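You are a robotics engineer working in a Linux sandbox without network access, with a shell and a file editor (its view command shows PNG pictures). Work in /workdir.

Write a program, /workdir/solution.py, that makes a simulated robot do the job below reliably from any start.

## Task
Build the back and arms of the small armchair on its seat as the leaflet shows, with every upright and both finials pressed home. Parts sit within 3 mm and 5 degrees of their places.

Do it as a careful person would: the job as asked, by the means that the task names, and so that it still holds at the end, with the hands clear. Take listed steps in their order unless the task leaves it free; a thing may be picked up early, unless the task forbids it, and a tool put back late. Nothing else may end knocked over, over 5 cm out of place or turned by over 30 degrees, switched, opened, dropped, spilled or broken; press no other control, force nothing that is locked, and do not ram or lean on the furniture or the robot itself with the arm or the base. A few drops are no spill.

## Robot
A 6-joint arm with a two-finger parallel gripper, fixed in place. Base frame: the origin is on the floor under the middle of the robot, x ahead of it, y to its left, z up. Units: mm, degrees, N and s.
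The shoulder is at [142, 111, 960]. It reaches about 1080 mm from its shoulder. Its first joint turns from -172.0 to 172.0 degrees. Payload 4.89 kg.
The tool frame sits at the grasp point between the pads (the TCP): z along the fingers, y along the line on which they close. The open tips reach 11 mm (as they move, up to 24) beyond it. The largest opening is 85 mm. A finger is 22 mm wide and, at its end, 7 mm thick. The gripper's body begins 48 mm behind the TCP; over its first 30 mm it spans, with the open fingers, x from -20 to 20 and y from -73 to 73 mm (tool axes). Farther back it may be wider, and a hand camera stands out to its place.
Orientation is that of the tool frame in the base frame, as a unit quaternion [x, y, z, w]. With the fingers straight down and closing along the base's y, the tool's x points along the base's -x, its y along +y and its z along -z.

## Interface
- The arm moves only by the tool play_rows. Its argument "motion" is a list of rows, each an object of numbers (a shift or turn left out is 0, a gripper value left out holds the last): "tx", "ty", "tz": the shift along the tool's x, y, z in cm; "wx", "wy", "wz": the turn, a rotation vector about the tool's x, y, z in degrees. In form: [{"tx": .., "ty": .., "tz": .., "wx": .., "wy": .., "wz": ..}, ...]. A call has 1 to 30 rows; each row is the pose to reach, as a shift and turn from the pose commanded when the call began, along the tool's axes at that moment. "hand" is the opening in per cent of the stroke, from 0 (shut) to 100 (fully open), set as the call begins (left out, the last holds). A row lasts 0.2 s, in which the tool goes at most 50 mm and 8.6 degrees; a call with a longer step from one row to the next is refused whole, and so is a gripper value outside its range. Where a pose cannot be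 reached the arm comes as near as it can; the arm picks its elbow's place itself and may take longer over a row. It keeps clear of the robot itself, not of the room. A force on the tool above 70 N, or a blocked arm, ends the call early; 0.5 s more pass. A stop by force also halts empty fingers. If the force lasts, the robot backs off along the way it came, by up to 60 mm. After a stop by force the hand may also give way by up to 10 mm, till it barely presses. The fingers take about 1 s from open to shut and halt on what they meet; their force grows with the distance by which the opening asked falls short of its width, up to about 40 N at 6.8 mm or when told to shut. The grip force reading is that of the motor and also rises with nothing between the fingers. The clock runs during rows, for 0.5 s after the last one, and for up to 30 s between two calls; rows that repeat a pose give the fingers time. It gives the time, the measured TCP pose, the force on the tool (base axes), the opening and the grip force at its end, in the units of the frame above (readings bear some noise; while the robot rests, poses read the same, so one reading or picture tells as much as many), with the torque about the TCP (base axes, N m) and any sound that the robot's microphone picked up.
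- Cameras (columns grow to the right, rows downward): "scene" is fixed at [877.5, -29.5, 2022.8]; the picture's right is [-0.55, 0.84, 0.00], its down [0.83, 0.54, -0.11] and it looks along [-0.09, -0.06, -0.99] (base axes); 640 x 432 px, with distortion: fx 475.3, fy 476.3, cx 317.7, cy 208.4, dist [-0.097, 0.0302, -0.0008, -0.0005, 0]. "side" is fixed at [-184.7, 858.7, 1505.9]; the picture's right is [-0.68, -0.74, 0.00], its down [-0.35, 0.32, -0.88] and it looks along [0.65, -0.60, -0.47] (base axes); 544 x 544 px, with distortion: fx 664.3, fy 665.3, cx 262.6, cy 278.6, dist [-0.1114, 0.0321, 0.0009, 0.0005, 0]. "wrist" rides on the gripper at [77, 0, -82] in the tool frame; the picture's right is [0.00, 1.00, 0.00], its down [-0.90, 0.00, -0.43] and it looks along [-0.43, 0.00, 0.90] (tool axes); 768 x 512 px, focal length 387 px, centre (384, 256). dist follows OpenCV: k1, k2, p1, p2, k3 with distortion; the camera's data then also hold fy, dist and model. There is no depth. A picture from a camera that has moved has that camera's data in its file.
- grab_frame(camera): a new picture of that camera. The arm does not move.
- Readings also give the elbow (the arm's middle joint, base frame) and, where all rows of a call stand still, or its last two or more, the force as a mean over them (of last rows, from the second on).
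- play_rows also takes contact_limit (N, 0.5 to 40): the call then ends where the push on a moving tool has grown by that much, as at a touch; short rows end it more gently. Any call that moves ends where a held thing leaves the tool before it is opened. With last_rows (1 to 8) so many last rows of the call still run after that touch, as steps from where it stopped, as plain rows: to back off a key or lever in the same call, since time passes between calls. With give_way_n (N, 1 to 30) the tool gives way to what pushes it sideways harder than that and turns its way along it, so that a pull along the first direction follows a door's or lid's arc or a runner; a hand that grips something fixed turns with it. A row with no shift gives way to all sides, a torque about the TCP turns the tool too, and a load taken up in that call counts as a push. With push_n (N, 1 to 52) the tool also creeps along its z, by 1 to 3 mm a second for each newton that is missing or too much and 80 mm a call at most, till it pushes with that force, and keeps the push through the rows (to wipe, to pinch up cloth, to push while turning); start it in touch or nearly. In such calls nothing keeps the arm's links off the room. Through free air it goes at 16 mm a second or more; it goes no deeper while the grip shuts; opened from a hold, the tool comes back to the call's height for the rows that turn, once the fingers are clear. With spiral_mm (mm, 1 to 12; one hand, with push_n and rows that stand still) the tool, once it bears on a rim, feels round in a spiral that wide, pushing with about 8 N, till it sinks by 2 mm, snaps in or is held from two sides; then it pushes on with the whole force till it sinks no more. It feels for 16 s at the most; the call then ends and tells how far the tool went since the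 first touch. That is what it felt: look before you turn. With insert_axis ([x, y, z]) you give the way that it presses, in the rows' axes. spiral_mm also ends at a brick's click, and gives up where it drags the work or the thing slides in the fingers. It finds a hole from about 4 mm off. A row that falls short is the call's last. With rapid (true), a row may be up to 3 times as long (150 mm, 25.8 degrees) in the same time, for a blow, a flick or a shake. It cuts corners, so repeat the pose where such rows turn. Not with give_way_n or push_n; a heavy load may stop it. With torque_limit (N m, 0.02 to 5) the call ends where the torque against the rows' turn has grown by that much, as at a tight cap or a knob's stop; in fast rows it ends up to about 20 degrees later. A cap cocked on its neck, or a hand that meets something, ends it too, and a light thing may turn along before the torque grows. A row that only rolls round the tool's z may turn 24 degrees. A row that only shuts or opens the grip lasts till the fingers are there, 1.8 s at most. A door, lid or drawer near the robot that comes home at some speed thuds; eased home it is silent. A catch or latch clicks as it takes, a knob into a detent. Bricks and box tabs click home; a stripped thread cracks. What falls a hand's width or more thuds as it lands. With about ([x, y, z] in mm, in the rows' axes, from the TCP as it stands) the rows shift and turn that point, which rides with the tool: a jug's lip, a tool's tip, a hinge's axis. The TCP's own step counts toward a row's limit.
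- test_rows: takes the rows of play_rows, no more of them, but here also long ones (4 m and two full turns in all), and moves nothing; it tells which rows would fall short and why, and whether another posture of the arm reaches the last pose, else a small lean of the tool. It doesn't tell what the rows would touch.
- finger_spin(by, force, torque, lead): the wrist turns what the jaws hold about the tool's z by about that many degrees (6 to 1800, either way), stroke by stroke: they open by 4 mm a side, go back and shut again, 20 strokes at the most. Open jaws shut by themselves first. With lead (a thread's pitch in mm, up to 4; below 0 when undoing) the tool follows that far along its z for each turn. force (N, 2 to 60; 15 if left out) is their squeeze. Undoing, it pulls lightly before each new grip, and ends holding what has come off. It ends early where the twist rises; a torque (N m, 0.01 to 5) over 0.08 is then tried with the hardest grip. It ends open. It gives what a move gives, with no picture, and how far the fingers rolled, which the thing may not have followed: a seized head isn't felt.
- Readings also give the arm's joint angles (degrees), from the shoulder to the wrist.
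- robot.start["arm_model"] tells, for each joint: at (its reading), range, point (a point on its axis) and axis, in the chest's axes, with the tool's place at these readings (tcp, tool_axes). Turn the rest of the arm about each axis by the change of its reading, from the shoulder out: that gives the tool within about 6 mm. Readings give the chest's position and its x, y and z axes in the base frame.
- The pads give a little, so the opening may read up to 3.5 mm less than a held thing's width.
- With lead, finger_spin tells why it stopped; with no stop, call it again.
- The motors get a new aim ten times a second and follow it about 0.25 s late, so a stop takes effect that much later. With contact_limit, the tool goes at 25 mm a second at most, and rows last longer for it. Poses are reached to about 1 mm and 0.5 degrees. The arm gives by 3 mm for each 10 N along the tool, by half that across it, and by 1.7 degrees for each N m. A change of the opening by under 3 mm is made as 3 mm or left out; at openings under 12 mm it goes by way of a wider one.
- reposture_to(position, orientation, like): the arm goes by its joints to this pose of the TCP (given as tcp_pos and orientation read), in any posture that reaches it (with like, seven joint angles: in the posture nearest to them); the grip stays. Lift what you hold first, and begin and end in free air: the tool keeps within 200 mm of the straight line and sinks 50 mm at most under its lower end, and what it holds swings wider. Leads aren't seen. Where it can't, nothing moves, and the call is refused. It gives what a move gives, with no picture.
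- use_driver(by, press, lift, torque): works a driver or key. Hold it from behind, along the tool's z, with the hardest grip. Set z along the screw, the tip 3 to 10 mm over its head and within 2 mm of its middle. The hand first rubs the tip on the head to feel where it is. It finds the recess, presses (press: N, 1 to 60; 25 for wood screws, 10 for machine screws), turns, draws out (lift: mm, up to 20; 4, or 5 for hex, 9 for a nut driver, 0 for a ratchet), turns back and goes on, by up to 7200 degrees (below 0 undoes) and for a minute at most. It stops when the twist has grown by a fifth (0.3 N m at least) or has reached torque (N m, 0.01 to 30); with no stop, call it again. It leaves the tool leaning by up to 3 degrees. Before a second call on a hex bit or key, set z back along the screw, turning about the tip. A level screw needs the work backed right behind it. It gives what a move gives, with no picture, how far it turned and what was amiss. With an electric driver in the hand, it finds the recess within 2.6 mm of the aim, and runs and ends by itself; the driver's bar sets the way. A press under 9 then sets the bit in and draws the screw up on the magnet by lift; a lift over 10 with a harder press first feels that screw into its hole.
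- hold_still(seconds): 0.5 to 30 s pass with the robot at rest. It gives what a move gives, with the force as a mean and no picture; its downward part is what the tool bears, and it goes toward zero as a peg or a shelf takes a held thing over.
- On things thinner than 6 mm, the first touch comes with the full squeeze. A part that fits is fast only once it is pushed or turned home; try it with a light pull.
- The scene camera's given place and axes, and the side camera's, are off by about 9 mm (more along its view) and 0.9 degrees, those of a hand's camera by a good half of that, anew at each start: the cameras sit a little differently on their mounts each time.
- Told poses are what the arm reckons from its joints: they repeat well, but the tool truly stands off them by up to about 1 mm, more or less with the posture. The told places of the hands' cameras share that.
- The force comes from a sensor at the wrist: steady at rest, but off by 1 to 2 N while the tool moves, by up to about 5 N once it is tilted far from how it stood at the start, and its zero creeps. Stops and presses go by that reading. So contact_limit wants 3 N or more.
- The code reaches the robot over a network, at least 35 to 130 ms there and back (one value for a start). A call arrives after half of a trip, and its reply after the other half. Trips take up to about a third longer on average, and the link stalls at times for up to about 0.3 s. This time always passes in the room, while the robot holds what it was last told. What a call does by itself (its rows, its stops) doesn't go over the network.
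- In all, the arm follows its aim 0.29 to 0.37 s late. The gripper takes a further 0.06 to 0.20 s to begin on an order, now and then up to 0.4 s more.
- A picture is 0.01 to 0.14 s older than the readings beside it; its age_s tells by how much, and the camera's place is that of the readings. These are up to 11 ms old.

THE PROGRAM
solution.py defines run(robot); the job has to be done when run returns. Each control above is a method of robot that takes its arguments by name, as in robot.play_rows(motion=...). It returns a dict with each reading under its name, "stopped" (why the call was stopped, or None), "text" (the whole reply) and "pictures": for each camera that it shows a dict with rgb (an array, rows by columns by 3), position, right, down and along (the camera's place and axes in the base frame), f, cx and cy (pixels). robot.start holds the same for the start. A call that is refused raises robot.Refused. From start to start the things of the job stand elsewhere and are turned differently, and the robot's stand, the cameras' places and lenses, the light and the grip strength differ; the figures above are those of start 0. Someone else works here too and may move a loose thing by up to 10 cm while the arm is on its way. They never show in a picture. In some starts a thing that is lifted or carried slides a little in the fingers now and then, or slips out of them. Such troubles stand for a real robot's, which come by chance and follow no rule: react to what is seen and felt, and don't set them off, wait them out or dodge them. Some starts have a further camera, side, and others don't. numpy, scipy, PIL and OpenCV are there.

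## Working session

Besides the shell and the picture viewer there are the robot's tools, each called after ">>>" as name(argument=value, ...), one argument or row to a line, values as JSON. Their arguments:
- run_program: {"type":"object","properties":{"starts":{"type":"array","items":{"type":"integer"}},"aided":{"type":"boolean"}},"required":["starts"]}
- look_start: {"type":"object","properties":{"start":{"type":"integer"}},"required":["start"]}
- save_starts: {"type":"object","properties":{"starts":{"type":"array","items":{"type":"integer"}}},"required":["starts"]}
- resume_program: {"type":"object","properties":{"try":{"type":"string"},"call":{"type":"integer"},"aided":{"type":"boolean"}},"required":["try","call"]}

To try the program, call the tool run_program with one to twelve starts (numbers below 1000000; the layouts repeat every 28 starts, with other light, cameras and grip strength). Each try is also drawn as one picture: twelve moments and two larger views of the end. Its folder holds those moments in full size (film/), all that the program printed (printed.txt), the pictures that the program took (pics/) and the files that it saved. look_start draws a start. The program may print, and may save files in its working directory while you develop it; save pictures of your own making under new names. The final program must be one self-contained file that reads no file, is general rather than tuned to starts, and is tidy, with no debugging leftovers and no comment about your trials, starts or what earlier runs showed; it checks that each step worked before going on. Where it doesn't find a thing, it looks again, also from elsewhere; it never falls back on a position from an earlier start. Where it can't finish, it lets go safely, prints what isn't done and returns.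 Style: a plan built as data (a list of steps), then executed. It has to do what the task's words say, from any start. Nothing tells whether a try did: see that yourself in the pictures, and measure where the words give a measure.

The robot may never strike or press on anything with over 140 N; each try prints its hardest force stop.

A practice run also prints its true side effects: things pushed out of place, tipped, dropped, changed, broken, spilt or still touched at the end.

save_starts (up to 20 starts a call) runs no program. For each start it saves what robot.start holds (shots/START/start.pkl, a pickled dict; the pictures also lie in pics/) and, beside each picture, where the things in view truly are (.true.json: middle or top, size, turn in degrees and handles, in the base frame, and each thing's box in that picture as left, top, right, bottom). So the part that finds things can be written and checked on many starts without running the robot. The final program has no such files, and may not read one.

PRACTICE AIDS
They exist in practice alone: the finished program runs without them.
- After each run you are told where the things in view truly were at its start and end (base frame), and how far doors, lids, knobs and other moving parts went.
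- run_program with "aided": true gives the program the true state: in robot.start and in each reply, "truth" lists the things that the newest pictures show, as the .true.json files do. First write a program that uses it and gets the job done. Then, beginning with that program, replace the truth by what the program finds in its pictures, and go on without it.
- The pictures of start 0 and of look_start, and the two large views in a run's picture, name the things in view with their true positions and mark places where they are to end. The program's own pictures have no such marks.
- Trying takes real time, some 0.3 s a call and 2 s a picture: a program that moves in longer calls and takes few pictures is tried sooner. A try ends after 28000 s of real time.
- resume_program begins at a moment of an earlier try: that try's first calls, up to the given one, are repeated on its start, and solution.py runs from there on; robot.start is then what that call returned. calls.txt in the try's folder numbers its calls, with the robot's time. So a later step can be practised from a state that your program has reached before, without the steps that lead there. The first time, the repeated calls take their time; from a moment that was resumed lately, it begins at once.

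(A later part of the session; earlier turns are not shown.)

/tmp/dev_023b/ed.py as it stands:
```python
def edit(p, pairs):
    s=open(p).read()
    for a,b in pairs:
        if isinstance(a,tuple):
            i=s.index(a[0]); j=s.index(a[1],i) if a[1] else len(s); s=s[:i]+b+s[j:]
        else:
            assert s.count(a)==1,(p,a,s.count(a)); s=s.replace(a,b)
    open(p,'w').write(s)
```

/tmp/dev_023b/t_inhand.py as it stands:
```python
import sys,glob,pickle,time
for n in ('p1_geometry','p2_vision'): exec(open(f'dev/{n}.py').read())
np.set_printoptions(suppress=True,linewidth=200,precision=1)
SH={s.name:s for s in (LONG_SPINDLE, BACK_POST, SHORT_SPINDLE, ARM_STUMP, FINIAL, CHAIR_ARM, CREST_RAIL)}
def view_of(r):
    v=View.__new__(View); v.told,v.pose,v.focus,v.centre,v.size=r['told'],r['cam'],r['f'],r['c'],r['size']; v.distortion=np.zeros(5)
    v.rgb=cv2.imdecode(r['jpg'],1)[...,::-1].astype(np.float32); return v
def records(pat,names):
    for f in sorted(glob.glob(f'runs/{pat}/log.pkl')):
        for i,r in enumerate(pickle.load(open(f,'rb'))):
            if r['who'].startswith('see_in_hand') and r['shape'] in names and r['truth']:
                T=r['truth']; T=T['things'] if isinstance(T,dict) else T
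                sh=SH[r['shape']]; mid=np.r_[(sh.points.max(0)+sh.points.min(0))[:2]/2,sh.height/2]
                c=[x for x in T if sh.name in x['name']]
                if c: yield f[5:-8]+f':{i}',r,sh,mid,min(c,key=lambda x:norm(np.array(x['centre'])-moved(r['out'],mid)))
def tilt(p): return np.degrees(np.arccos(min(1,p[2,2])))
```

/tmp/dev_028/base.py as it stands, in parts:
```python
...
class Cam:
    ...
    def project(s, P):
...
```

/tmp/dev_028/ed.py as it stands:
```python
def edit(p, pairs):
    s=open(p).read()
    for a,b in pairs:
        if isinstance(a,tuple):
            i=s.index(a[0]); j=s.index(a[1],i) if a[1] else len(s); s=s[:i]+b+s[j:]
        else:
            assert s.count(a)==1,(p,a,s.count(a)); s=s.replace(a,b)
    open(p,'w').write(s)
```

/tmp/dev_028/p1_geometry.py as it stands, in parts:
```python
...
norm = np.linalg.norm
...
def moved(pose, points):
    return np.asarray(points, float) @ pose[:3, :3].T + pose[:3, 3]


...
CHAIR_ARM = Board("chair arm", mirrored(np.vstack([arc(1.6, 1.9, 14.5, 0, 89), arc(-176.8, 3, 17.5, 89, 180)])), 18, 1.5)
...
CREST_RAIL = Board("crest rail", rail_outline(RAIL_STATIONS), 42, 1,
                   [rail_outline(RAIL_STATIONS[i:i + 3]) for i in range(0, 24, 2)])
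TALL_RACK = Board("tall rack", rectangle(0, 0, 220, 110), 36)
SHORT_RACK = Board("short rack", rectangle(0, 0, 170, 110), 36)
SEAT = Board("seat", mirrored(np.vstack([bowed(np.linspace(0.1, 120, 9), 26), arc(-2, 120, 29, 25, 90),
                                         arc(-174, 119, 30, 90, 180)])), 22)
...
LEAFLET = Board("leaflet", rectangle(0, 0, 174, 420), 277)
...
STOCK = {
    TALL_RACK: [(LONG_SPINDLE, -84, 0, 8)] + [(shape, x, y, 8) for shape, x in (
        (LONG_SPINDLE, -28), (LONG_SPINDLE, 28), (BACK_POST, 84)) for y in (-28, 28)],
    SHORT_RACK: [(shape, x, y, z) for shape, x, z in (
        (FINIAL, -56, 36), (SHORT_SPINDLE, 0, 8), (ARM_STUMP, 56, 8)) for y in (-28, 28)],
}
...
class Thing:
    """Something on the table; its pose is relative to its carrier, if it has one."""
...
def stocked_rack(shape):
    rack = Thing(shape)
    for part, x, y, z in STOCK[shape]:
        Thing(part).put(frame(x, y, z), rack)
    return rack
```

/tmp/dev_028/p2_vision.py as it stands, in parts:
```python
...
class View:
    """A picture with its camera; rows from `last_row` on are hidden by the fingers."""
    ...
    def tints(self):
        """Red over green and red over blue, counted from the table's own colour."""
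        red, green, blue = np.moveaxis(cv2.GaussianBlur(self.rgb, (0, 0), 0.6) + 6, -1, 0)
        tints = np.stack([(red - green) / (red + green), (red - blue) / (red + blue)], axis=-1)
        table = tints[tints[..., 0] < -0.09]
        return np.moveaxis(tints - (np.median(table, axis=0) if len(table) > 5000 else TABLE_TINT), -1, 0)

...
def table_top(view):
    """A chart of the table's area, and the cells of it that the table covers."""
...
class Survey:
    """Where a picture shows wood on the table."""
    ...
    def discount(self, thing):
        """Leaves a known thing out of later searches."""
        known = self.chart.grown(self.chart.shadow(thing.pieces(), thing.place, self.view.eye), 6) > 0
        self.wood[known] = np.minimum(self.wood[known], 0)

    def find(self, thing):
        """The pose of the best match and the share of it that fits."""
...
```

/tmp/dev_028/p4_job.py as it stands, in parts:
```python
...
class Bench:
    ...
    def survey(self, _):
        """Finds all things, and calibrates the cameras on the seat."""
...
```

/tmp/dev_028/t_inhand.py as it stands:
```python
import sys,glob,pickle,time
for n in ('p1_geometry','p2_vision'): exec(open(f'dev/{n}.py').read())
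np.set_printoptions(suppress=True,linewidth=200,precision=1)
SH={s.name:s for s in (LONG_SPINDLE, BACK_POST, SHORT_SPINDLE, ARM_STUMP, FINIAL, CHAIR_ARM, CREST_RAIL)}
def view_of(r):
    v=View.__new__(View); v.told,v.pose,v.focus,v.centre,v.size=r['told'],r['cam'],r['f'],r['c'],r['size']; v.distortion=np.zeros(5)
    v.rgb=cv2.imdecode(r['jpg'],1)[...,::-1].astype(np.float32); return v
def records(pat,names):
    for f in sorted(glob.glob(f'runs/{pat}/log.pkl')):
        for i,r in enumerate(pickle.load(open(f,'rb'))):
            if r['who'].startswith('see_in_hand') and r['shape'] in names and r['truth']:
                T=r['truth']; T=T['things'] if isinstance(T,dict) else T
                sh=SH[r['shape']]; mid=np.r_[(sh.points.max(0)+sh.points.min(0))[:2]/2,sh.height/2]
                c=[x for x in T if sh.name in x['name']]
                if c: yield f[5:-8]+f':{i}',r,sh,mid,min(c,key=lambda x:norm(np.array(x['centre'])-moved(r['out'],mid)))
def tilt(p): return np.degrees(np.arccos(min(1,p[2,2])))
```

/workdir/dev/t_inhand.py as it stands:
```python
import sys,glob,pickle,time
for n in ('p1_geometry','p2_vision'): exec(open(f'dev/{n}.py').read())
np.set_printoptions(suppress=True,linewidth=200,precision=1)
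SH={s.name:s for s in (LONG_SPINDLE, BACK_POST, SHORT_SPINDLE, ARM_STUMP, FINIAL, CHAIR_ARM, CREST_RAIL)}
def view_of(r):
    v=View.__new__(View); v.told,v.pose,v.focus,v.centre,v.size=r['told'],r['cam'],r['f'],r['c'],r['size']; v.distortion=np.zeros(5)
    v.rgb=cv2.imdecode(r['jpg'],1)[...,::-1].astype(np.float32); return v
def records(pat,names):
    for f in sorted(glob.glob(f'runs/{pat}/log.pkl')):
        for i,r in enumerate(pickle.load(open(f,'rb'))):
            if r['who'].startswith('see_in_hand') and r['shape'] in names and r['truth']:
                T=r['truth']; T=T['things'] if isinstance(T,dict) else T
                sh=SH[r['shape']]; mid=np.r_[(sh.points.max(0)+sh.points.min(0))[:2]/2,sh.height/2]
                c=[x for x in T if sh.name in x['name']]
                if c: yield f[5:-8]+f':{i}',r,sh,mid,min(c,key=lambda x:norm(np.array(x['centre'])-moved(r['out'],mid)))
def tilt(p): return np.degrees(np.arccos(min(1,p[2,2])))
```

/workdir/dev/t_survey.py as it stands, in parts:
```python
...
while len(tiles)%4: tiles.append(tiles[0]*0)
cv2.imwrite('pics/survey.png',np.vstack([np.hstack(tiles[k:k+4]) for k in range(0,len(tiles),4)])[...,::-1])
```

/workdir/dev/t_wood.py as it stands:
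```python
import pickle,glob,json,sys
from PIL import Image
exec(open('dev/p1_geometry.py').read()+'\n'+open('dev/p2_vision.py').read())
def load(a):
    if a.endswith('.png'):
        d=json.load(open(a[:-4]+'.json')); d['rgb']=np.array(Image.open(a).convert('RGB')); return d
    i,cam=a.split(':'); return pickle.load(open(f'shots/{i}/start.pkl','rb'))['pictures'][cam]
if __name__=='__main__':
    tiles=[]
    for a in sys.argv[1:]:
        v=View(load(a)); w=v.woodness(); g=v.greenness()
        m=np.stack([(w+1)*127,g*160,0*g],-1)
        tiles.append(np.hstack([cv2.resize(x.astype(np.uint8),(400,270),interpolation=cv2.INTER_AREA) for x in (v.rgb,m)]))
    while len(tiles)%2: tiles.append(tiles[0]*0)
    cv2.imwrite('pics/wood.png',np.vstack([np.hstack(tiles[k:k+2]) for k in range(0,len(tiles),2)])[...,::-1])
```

View /workdir/pics/wood.png

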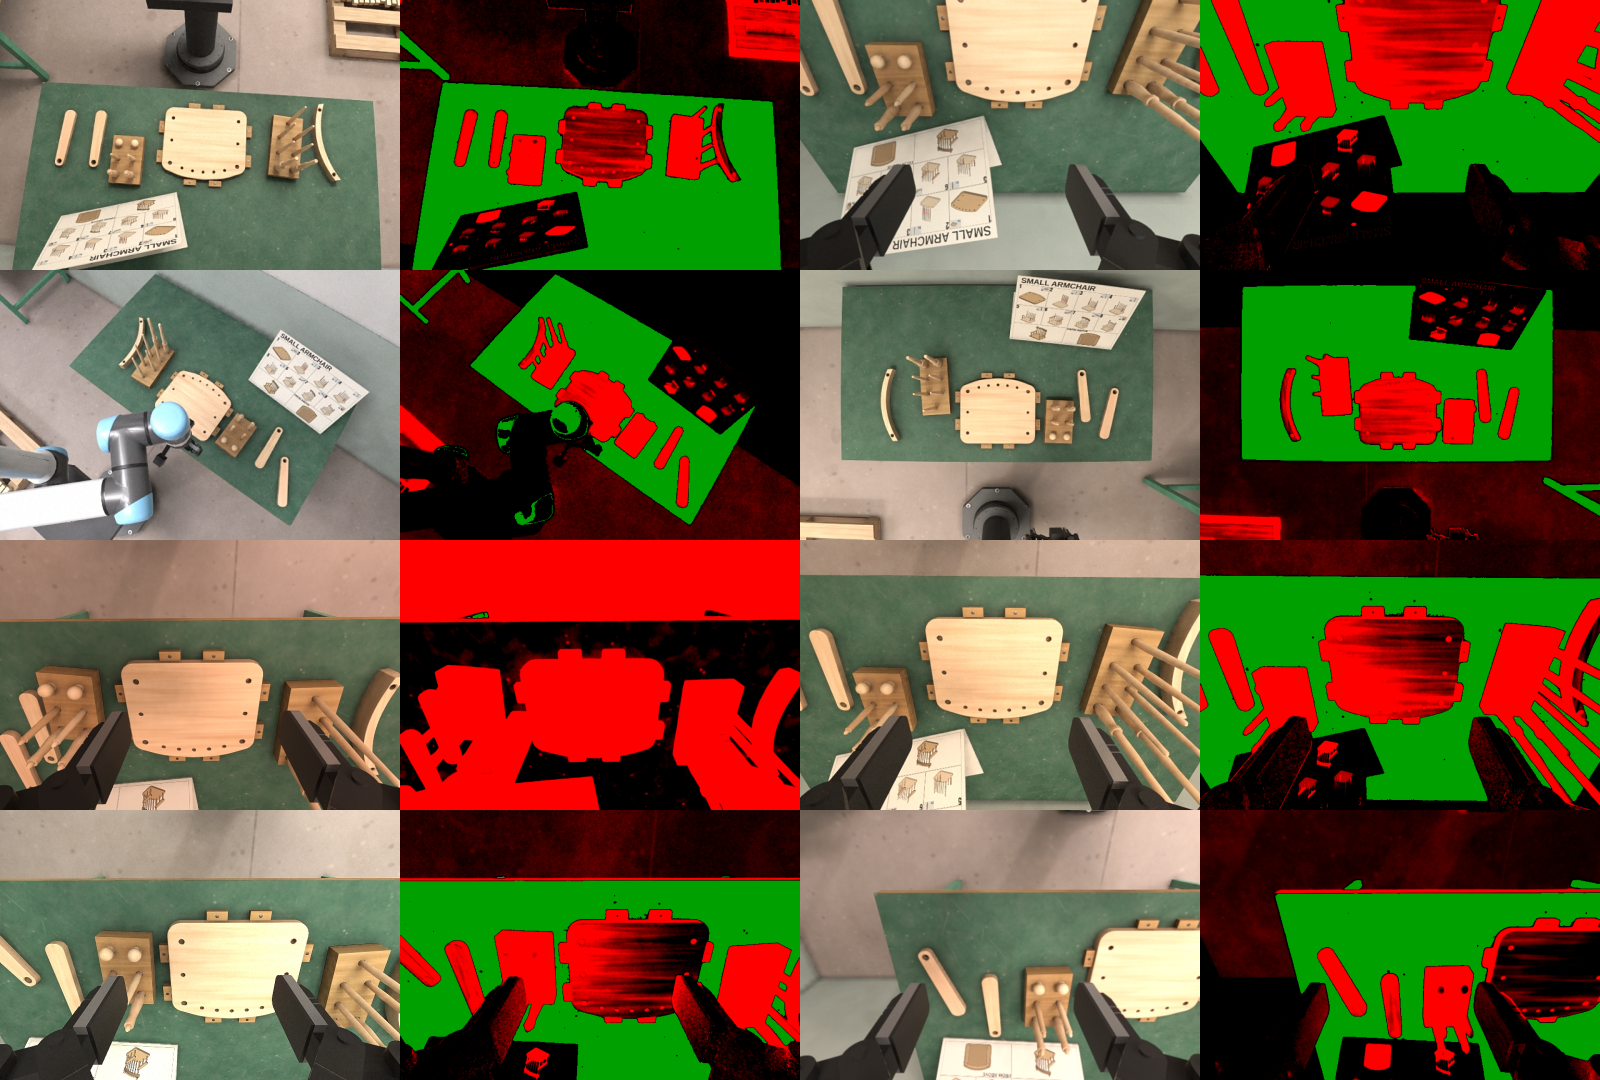

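```bash
cd /workdir; ls shots/5106 shots/5106/pics; python - <<'E'
import json
d=json.load(open('shots/5106/pics/000_wrist.true.json'))
T=d['things'] if isinstance(d,dict) else d
for t in T[:30]: print({k:v for k,v in t.items() if k in('name','centre','size','yaw','box','top')})
E
```

```text
shots/5106:
pics
start.pkl

shots/5106/pics:
000_scene.json
000_scene.png
000_scene.true.json
000_side.json
000_side.png
000_side.true.json
000_wrist.json
000_wrist.png
000_wrist.true.json
{'name': 'chair arm', 'centre': [743.0, -547.0, 749.0], 'size': [41.0, 212.0, 18.0], 'yaw': -88.0, 'box': [87, 248, 162, 388]}
{'name': 'chair arm', 'centre': [651.0, -676.0, 749.0], 'size': [41.0, 212.0, 18.0], 'yaw': -63.0, 'box': [0, 237, 78, 335]}
{'name': 'curved crest rail', 'centre': [800.0, 282.0, 761.0], 'size': [284.0, 57.0, 42.0], 'yaw': -161.0, 'box': [739, 280, 768, 425]}
{'name': 'back post', 'centre': [842.0, 162.0, 883.0], 'size': [26.0, 26.0, 271.0], 'yaw': -86.0, 'box': [680, 391, 743, 451]}
{'name': 'back post', 'centre': [846.0, 106.0, 883.0], 'size': [26.0, 26.0, 271.0], 'yaw': -86.0, 'box': [637, 394, 663, 415]}
{'name': 'long spindle', 'centre': [786.0, 158.0, 863.0], 'size': [15.0, 15.0, 230.0], 'yaw': -86.0, 'box': [717, 396, 761, 437]}
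{'name': 'long spindle', 'centre': [790.0, 102.0, 863.0], 'size': [15.0, 15.0, 230.0], 'yaw': -86.0, 'box': [642, 363, 729, 448]}
{'name': 'long spindle', 'centre': [730.0, 154.0, 863.0], 'size': [15.0, 15.0, 230.0], 'yaw': -86.0, 'box': [699, 323, 768, 386]}
{'name': 'long spindle', 'centre': [734.0, 98.0, 863.0], 'size': [15.0, 15.0, 230.0], 'yaw': -86.0, 'box': [652, 326, 768, 438]}
{'name': 'long spindle', 'centre': [676.0, 122.0, 863.0], 'size': [15.0, 15.0, 230.0], 'yaw': -86.0, 'box': [687, 284, 768, 349]}
{'name': 'arm stump', 'centre': [758.0, -368.0, 814.0], 'size': [22.0, 22.0, 132.0], 'yaw': -93.0, 'box': [238, 343, 279, 421]}
{'name': 'arm stump', 'centre': [755.0, -424.0, 814.0], 'size': [22.0, 22.0, 132.0], 'yaw': -93.0}
{'name': 'short spindle', 'centre': [702.0, -366.0, 814.0], 'size': [15.0, 15.0, 132.0], 'yaw': -93.0, 'box': [243, 305, 274, 370]}
{'name': 'short spindle', 'centre': [699.0, -422.0, 814.0], 'size': [15.0, 15.0, 132.0], 'yaw': -93.0, 'box': [194, 303, 225, 333]}
{'name': 'ball finial', 'centre': [646.0, -363.0, 791.0], 'size': [27.0, 27.0, 30.0], 'yaw': -93.0, 'box': [245, 260, 272, 289]}
{'name': 'ball finial', 'centre': [643.0, -419.0, 791.0], 'size': [27.0, 27.0, 30.0], 'yaw': -93.0, 'box': [190, 258, 220, 287]}
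```

```bash
cd /workdir; python - <<'E'
import sys; sys.path.insert(0,'dev')
from ed import edit
edit('dev/p2_vision.py',[
("""        tints = np.stack([(red - green) / (red + green), (red - blue) / (red + blue)], axis=-1)
        table = tints[tints[..., 0] < -0.09]
""","""        red = np.where(red > 250, np.maximum(red, 0.96 * green ** 2 / blue), red)  # as it was before glare cut it off
        tints = np.stack([(red - green) / (red + green), (red - blue) / (red + blue)], axis=-1)
        table = tints[green ** 2 > 1.35 * red * blue]
""")])
E
python dev/t_wood.py runs/028_start61/pics/005_scene.png runs/028_start61/pics/018_wrist.png 5050:scene 5111:scene 5115:wrist 5073:wrist 5106:wrist 5091:wrist
```

```text
(no output)
```

View /workdir/pics/wood.png

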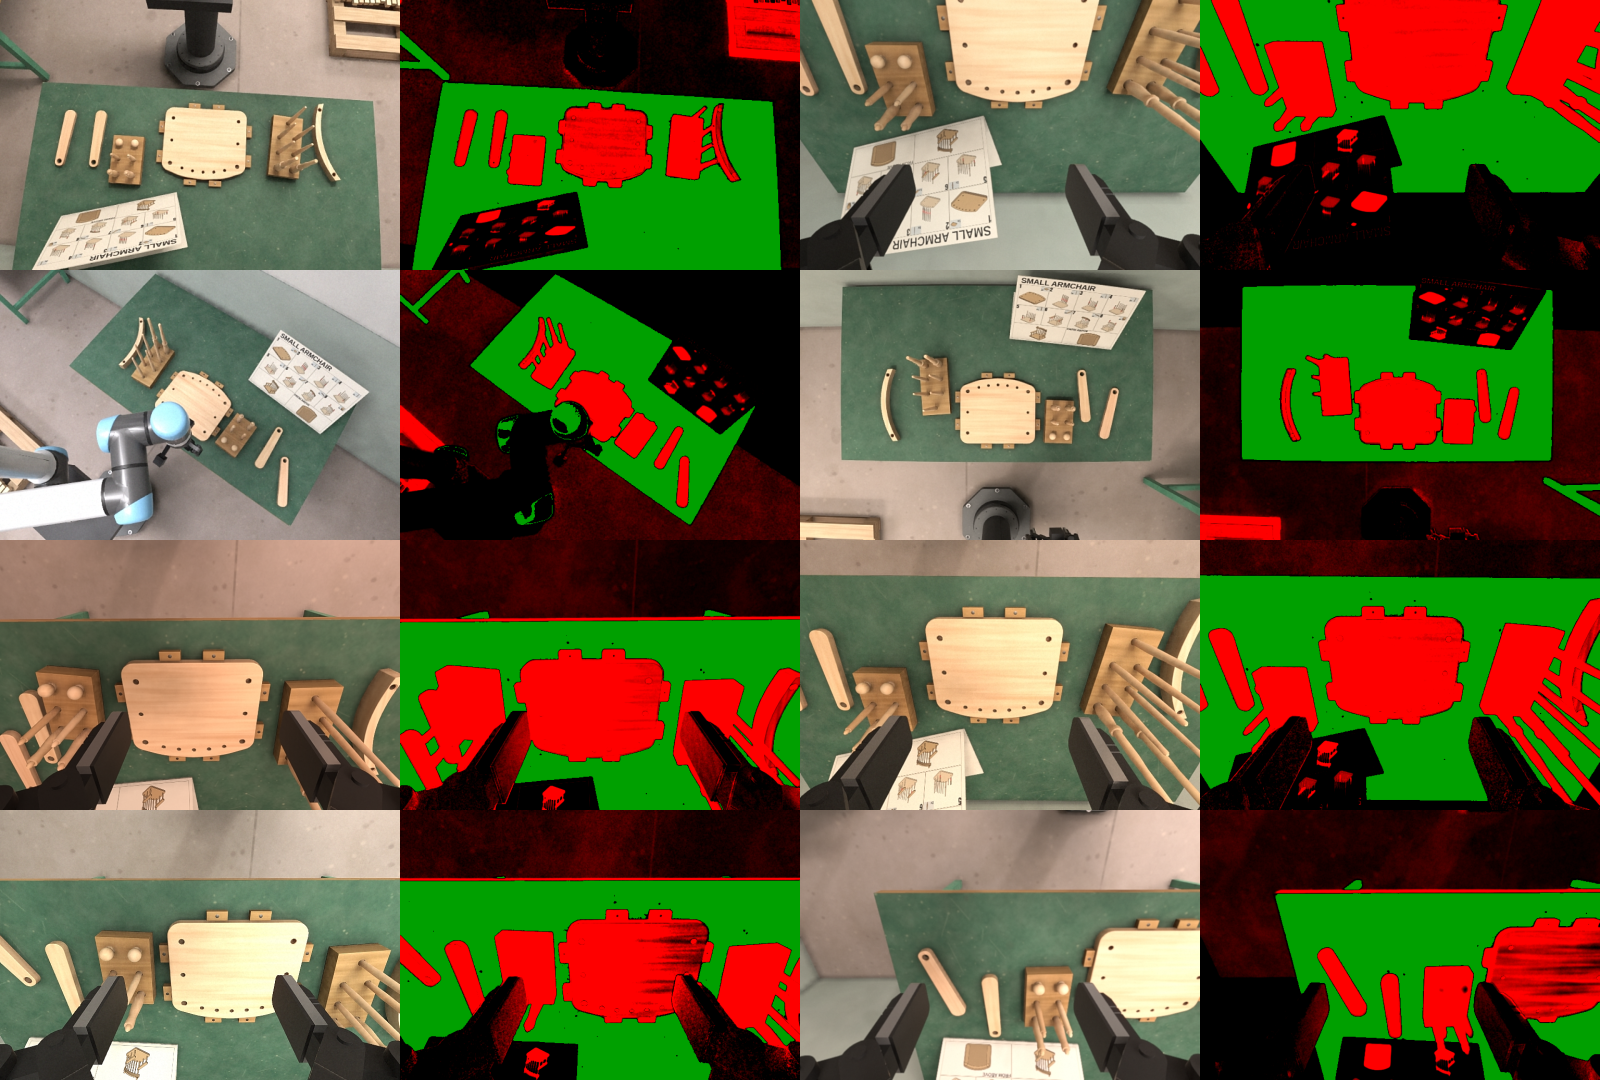

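```bash
cd /workdir; cat > dev/t_all.py <<'E'
import pickle,json,time,sys,glob,os
os.environ['OMP_NUM_THREADS']='1'
exec(open('dev/p1_geometry.py').read()+'\n'+open('dev/p2_vision.py').read())
cv2.setNumThreads(1)
from multiprocessing import Pool
from PIL import Image
def one(f):
    d=json.load(open(f[:-4]+'.json')); d['rgb']=np.array(Image.open(f).convert('RGB')); v=View(d)
    chart,top=table_top(v); s=Survey(v,chart,top); out=[]
    for shape in (SEAT,TALL_RACK,SHORT_RACK,LEAFLET,CHAIR_ARM,CHAIR_ARM,CREST_RAIL):
        t=stocked_rack(shape) if shape in STOCK else Thing(shape)
        t.pose,share=s.find(t); s.discount(t); out.append(share)
    return f,out
if __name__=='__main__':
    fs=[sorted(glob.glob(r+'/pics/*_scene.png'))[1] for r in sorted(glob.glob('runs/02[2468]_*')) if len(glob.glob(r+'/pics/*_scene.png'))>1]
    fs+=[f'shots/{i}/pics/000_scene.png' for i in (5050,5111,5084,5099,5070,5046,5102,5042,5103,5065,5117,5008,19,20,5016)]
    with Pool(2) as p:
        for f,o in p.imap(one,fs): print(f[:24],*[f'{x:.2f}' for x in o],flush=True)
E
time python dev/t_all.py
```

```text
runs/022_start19/pics/00 0.98 0.89 0.91 0.32 0.88 0.85 0.77
runs/022_start23/pics/00 0.95 0.85 0.98 0.57 0.88 0.92 0.70
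runs/024_start31/pics/00 0.98 0.94 0.96 0.36 0.87 0.90 0.81
runs/024_start33/pics/00 0.98 0.90 0.98 0.39 0.95 0.92 0.85
runs/024_start49/pics/00 0.96 0.90 0.98 0.54 0.91 0.87 0.71
runs/026_start57/pics/00 0.98 0.92 0.95 0.17 0.89 0.92 0.81
runs/026_start58/pics/00 0.98 0.81 0.95 0.25 0.88 0.91 0.68
runs/026_start60/pics/00 0.98 0.89 0.92 0.34 0.91 0.87 0.86
runs/026_start62/pics/00 0.98 0.84 0.96 0.36 0.93 0.88 0.72
runs/026_start64/pics/00 0.98 0.83 0.97 0.38 0.93 0.93 0.61
runs/026_start68/pics/00 0.97 0.87 0.92 0.29 0.85 0.90 0.79
runs/026_start69/pics/00 0.98 0.81 0.92 0.34 0.88 0.87 0.71
runs/026_start70/pics/00 0.98 0.90 0.92 0.31 0.92 0.86 0.83
runs/026_start71/pics/00 0.97 0.85 0.91 0.26 0.89 0.85 0.71
runs/026_start73/pics/00 0.97 0.94 0.96 0.32 0.95 0.87 0.90
runs/026_start74/pics/00 0.98 0.92 0.95 0.41 0.93 0.85 0.79
runs/026_start76/pics/00 0.98 0.85 0.94 0.44 0.92 0.93 0.78
runs/028_start56/pics/00 0.98 0.93 0.95 0.17 0.89 0.92 0.83
runs/028_start59/pics/00 0.98 0.92 0.94 0.41 0.88 0.90 0.77
runs/028_start61/pics/00 0.90 0.86 0.95 0.70 0.83 0.85 0.51
runs/028_start63/pics/00 0.98 0.88 0.97 0.20 0.92 0.93 0.68
runs/028_start65/pics/00 0.97 0.83 0.90 0.28 0.85 0.87 0.79
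runs/028_start66/pics/00 0.97 0.82 0.94 0.36 0.92 0.95 0.50
runs/028_start67/pics/00 0.97 0.91 0.97 0.10 0.94 0.93 0.82
runs/028_start72/pics/00 0.98 0.89 0.92 0.17 0.88 0.92 0.84
runs/028_start75/pics/00 0.99 0.88 0.94 0.26 0.93 0.85 0.82
runs/028_start77/pics/00 0.97 0.85 0.91 0.37 0.85 0.87 0.86
runs/028_start78/pics/00 0.98 0.90 0.91 0.31 0.86 0.90 0.89
runs/028_start79/pics/00 0.98 0.89 0.94 0.41 0.90 0.92 0.80
shots/5050/pics/000_scen 0.67 0.84 0.96 0.34 0.95 0.89 0.60
shots/5111/pics/000_scen 0.96 0.90 0.95 0.48 0.87 0.86 0.70
shots/5084/pics/000_scen 0.95 0.87 0.91 0.24 0.85 0.84 0.44
shots/5099/pics/000_scen 0.42 0.58 0.66 0.38 0.89 0.89 0.79
shots/5070/pics/000_scen 0.77 0.88 0.96 0.33 0.94 0.94 0.73
shots/5046/pics/000_scen 0.39 0.37 0.41 0.30 0.90 0.88 0.61
shots/5102/pics/000_scen 0.95 0.79 0.90 0.33 0.89 0.83 0.50
shots/5042/pics/000_scen 0.98 0.89 0.96 0.31 0.90 0.87 0.77
shots/5103/pics/000_scen 0.98 0.88 0.91 0.16 0.90 0.85 0.78
shots/5065/pics/000_scen 0.97 0.96 0.89 0.37 0.91 0.77 0.79
shots/5117/pics/000_scen 0.88 0.88 0.96 0.36 0.91 0.88 0.67
shots/5008/pics/000_scen 0.97 0.89 0.93 0.43 0.90 0.85 0.79
shots/19/pics/000_scene. 0.98 0.89 0.92 0.32 0.88 0.85 0.77
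shots/20/pics/000_scene. -0.00 0.56 0.35 0.61 0.93 0.90 0.80
shots/5016/pics/000_scen 0.98 0.90 0.96 0.26 0.92 0.89 0.87
real	1m8.443s
user	2m12.549s
sys	0m1.059s
```

```bash
cd /workdir; cat > dev/t_draw.py <<'E'
import sys
exec(open('dev/t_wood.py').read().split("if __name__")[0])
tiles=[]
for a in sys.argv[1:]:
    d=load(a); v=View(d); chart,top=table_top(v); s=Survey(v,chart,top); img=np.array(d['rgb']).copy(); out=[]
    for shape in (SEAT,TALL_RACK,SHORT_RACK,LEAFLET,CHAIR_ARM,CHAIR_ARM,CREST_RAIL):
        t=stocked_rack(shape) if shape in STOCK else Thing(shape)
        t.pose,share=s.find(t); s.discount(t)
        for p in shape.pieces: cv2.polylines(img,[cv2.convexHull(v.project(moved(t.pose,p)).astype(np.int32))],True,(0,0,255) if shape is LEAFLET else (255,0,0),1)
    cv2.polylines(img,[cv2.convexHull(v.project(chart.points[top>0]).astype(np.int32))],True,(255,255,0),1)
    tiles.append(cv2.resize(img,(533,360),interpolation=cv2.INTER_AREA))
while len(tiles)%3: tiles.append(tiles[0]*0)
cv2.imwrite('pics/survey.png',np.vstack([np.hstack(tiles[k:k+3]) for k in range(0,len(tiles),3)])[...,::-1])
E
python dev/t_draw.py $(ls runs/028_start67/pics/*_scene.png | sed -n 2p) $(ls runs/028_start56/pics/*_scene.png | sed -n 2p) $(ls runs/028_start66/pics/*_scene.png | sed -n 2p) 5099:scene 5046:scene 5084:scene
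```

```text
(no output)
```

View /workdir/pics/survey.png

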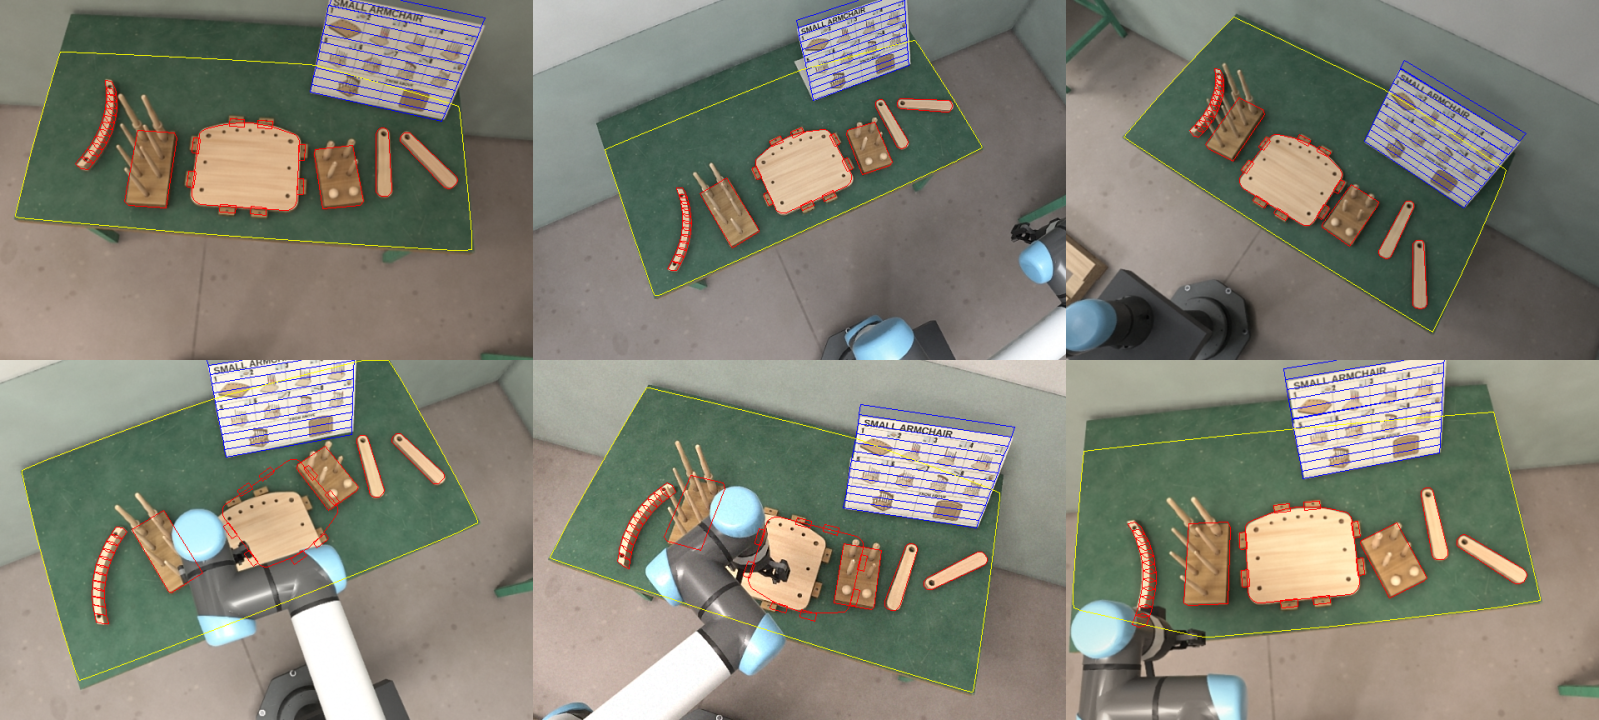

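```bash
cd /workdir; cat > dev/t_fin.py <<'E'
exec(open('dev/t_inhand.py').read())
R=list(records('02[3-9]_*',('ball finial',)))
print(len(R))
for name,r,sh,mid,t in R:
    e=np.array(t['centre'])-moved(r['out'],mid); e0=np.array(t['centre'])-moved(r['pose'],mid)
    if tilt(r['out'])>2 or t['tilt']>1 or r['share']<0.85 or norm(e)>2.5: print(name,r['who'],f"share {r['share']:.2f} true tilt {t['tilt']} fit {tilt(r['out']):.1f}",e0,e)
E
python dev/t_fin.py
```

```text
116
023_start28:63 see_in_hand 0.68 0.68 share 0.73 true tilt 0 fit 3.9 [ 0.1 -0.3  0.9] [ 0.6 -0.6  0.9]
023_start28:67 see_in_hand 0.62 0.62 share 0.67 true tilt 0 fit 4.0 [ 0.4 -0.1  0.1] [ 0.8 -0.1  0. ]
023_start35:69 see_in_hand 0.77 0.77 share 0.77 true tilt 0 fit 0.2 [ 0.7  0.5 -0.8] [ 0.7 -0.  -0.8]
023_start35:73 see_in_hand 0.74 0.74 share 0.81 true tilt 1 fit 4.4 [-0.4  0.2 -0.6] [-0.  -0.3 -0.7]
023_start39:64 see_in_hand 0.67 0.67 share 0.67 true tilt 1 fit 0.9 [ 0.2 -0.5  0.8] [0.6 0.4 0.8]
023_start39:68 see_in_hand 0.77 0.77 share 0.77 true tilt 1 fit 0.8 [ 0.5 -0.9  1. ] [ 1.1 -1.2  1. ]
023_start44:68 see_in_hand 0.68 0.68 share 0.68 true tilt 1 fit 0.5 [ 0.3  1.  -1.1] [ 1.1  1.3 -1.1]
023_start44:72 see_in_hand 0.73 0.73 share 0.82 true tilt 1 fit 3.4 [-1.1  1.4 -1. ] [-0.4  1.8 -0.9]
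023_start47:60 see_in_hand 0.56 0.56 share 0.64 true tilt 1 fit 4.1 [-0.1  0.2  0.1] [0.4 0.5 0. ]
023_start47:64 see_in_hand 0.73 0.73 share 0.73 true tilt 1 fit 0.5 [0.1 0.2 0.1] [0.6 0.7 0.1]
023_start50:68 see_in_hand 0.83 0.83 share 0.83 true tilt 0 fit 0.3 [ 1.3 -0.4  0.2] [ 1.1 -0.6  0.2]
023_start50:72 see_in_hand 0.65 0.65 share 0.74 true tilt 2 fit 4.2 [0.8 0.6 0.3] [1.1 0.3 0.3]
023_start51:61 see_in_hand 0.63 0.63 share 0.63 true tilt 0 fit 0.3 [-0.1  0.1 -0.2] [ 0.6  0.1 -0.2]
023_start51:65 see_in_hand 0.72 0.72 share 0.72 true tilt 0 fit 0.4 [-0.  -0.2  0.5] [ 0.5 -0.1  0.5]
024_start31:92 see_in_hand 0.85 0.88 share 0.85 true tilt 0 fit 0.4 [0.1 0.  0.6] [0.1 0.1 0.6]
024_start31:93 see_in_hand 0.67 0.73 share 0.67 true tilt 7 fit 0.4 [-0.5  0.6  0.7] [-0.3  0.5  0.7]
024_start33:79 see_in_hand 0.59 0.85 share 0.87 true tilt 1 fit 3.3 [ 0.3 -0.8  0.8] [ 0.3 -1.7  1.5]
024_start33:80 see_in_hand 0.87 share 0.87 true tilt 3 fit 0.2 [-0.6 -1.2  2.2] [-0.4 -1.2  2.2]
024_start49:82 see_in_hand 0.56 0.86 share 0.90 true tilt 0 fit 3.2 [ 0.6 -0.2  0.5] [ 0.6 -0.1  1.1]
024_start49:83 see_in_hand 0.92 share 0.92 true tilt 3 fit 0.0 [ 0.2 -0.5  1.2] [ 0.  -0.5  1.2]
026_start57:82 see_in_hand 0.85 0.94 share 0.85 true tilt 1 fit 0.6 [ 0.5 -0.1  1.5] [-0.2  0.4  1.5]
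026_start62:83 see_in_hand 0.91 share 0.91 true tilt 0 fit 0.2 [ 1.2 -1.6  1.2] [ 0.6 -2.3  1.2]
026_start64:80 see_in_hand 0.85 0.90 share 0.85 true tilt 1 fit 0.2 [ 1.  -0.4  1. ] [ 1.  -0.5  1. ]
026_start68:90 see_in_hand 0.78 0.81 share 0.78 true tilt 0 fit 0.2 [ 0.1 -0.6  0.7] [-0.2 -0.8  0.7]
026_start69:91 see_in_hand 0.72 0.90 share 0.94 true tilt 1 fit 3.3 [0.8 0.5 1.5] [0.7 0.1 2. ]
026_start69:92 see_in_hand 0.94 share 0.94 true tilt 3 fit 0.2 [0.5 0.9 2.1] [0.5 0.8 2.1]
026_start71:80 see_in_hand 0.88 share 0.88 true tilt 2 fit 0.4 [ 0.1 -0.8  0.6] [-0.5 -0.7  0.6]
026_start76:78 see_in_hand 0.71 0.87 share 0.90 true tilt 1 fit 3.9 [ 0.2  1.  -0.6] [ 0.1  0.5 -0.1]
026_start76:79 see_in_hand 0.87 share 0.87 true tilt 4 fit 0.2 [-0.1  0.7  0. ] [-0.2  0.7  0. ]
026_start76:84 see_in_hand 0.83 0.91 share 0.83 true tilt 1 fit 0.2 [ 0.1  1.5 -1.4] [ 0.5  1.1 -1.4]
028_start56:83 see_in_hand 0.46 0.60 share 0.91 true tilt 0 fit 4.2 [-0.5 -0.  -0.5] [-0.4 -0.6  0.8]
028_start56:84 see_in_hand 0.94 share 0.94 true tilt 4 fit 0.6 [-1.1 -0.   0.8] [-1.7 -0.3  0.8]
028_start59:90 see_in_hand 0.83 0.65 share 0.83 true tilt 0 fit 0.1 [0.2 0.5 0.5] [0.4 0.1 0.5]
028_start63:87 see_in_hand 0.55 0.69 share 0.73 true tilt 8 fit 6.6 [0.2 0.9 2. ] [-0.2  0.7  1.3]
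028_start63:89 see_in_hand 0.71 0.63 share 0.71 true tilt 10 fit 0.4 [0.1 0.4 2.2] [-0.2  0.1  2.2]
028_start65:78 see_in_hand 0.72 0.76 share 0.91 true tilt 0 fit 3.7 [-0.2  0.8 -0. ] [-0.1  1.1  0.6]
028_start65:79 see_in_hand 0.86 share 0.86 true tilt 4 fit 0.1 [-0.3  0.4  0.5] [0.  0.3 0.5]
028_start66:84 see_in_hand 0.60 0.73 share 0.90 true tilt 1 fit 0.9 [ 0.8 -1.   0.6] [ 0.8 -2.   1.3]
028_start67:85 see_in_hand 0.90 share 0.90 true tilt 2 fit 0.3 [ 1.2 -0.1  0.6] [ 1.1 -0.   0.6]
028_start75:80 see_in_hand 0.58 0.46 share 0.87 true tilt 1 fit 3.3 [ 1.2 -0.3  0.5] [ 1.  -1.3  1.4]
028_start75:81 see_in_hand 0.90 share 0.90 true tilt 3 fit 0.2 [ 0.8 -1.3  1.5] [ 0.7 -1.2  1.5]
028_start75:86 see_in_hand 0.82 0.67 share 0.82 true tilt 0 fit 0.3 [ 1.2 -0.2  1.4] [ 1.3 -0.1  1.4]
028_start77:93 see_in_hand 0.59 0.71 share 0.73 true tilt 9 fit 7.7 [-1.1  0.4  1. ] [-1.6  0.7  0.5]
028_start77:95 see_in_hand 0.68 0.74 share 0.68 true tilt 12 fit 0.3 [-1.4  0.1  1.2] [-1.5  0.1  1.2]
028_start79:82 see_in_hand 0.58 0.76 share 0.92 true tilt 0 fit 3.3 [0.  0.  0.7] [0.  0.5 1.4]
028_start79:83 see_in_hand 0.91 share 0.91 true tilt 3 fit 0.3 [0.  0.7 1.5] [-0.5  0.7  1.5]
028_start79:87 see_in_hand 0.81 0.62 share 0.96 true tilt 0 fit 4.0 [ 0.4 -0.6  1.1] [ 0.5 -0.4  1.5]
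028_start79:88 see_in_hand 0.94 share 0.94 true tilt 4 fit 0.7 [0.1 0.5 1.5] [-0.6  0.7  1.5]
```

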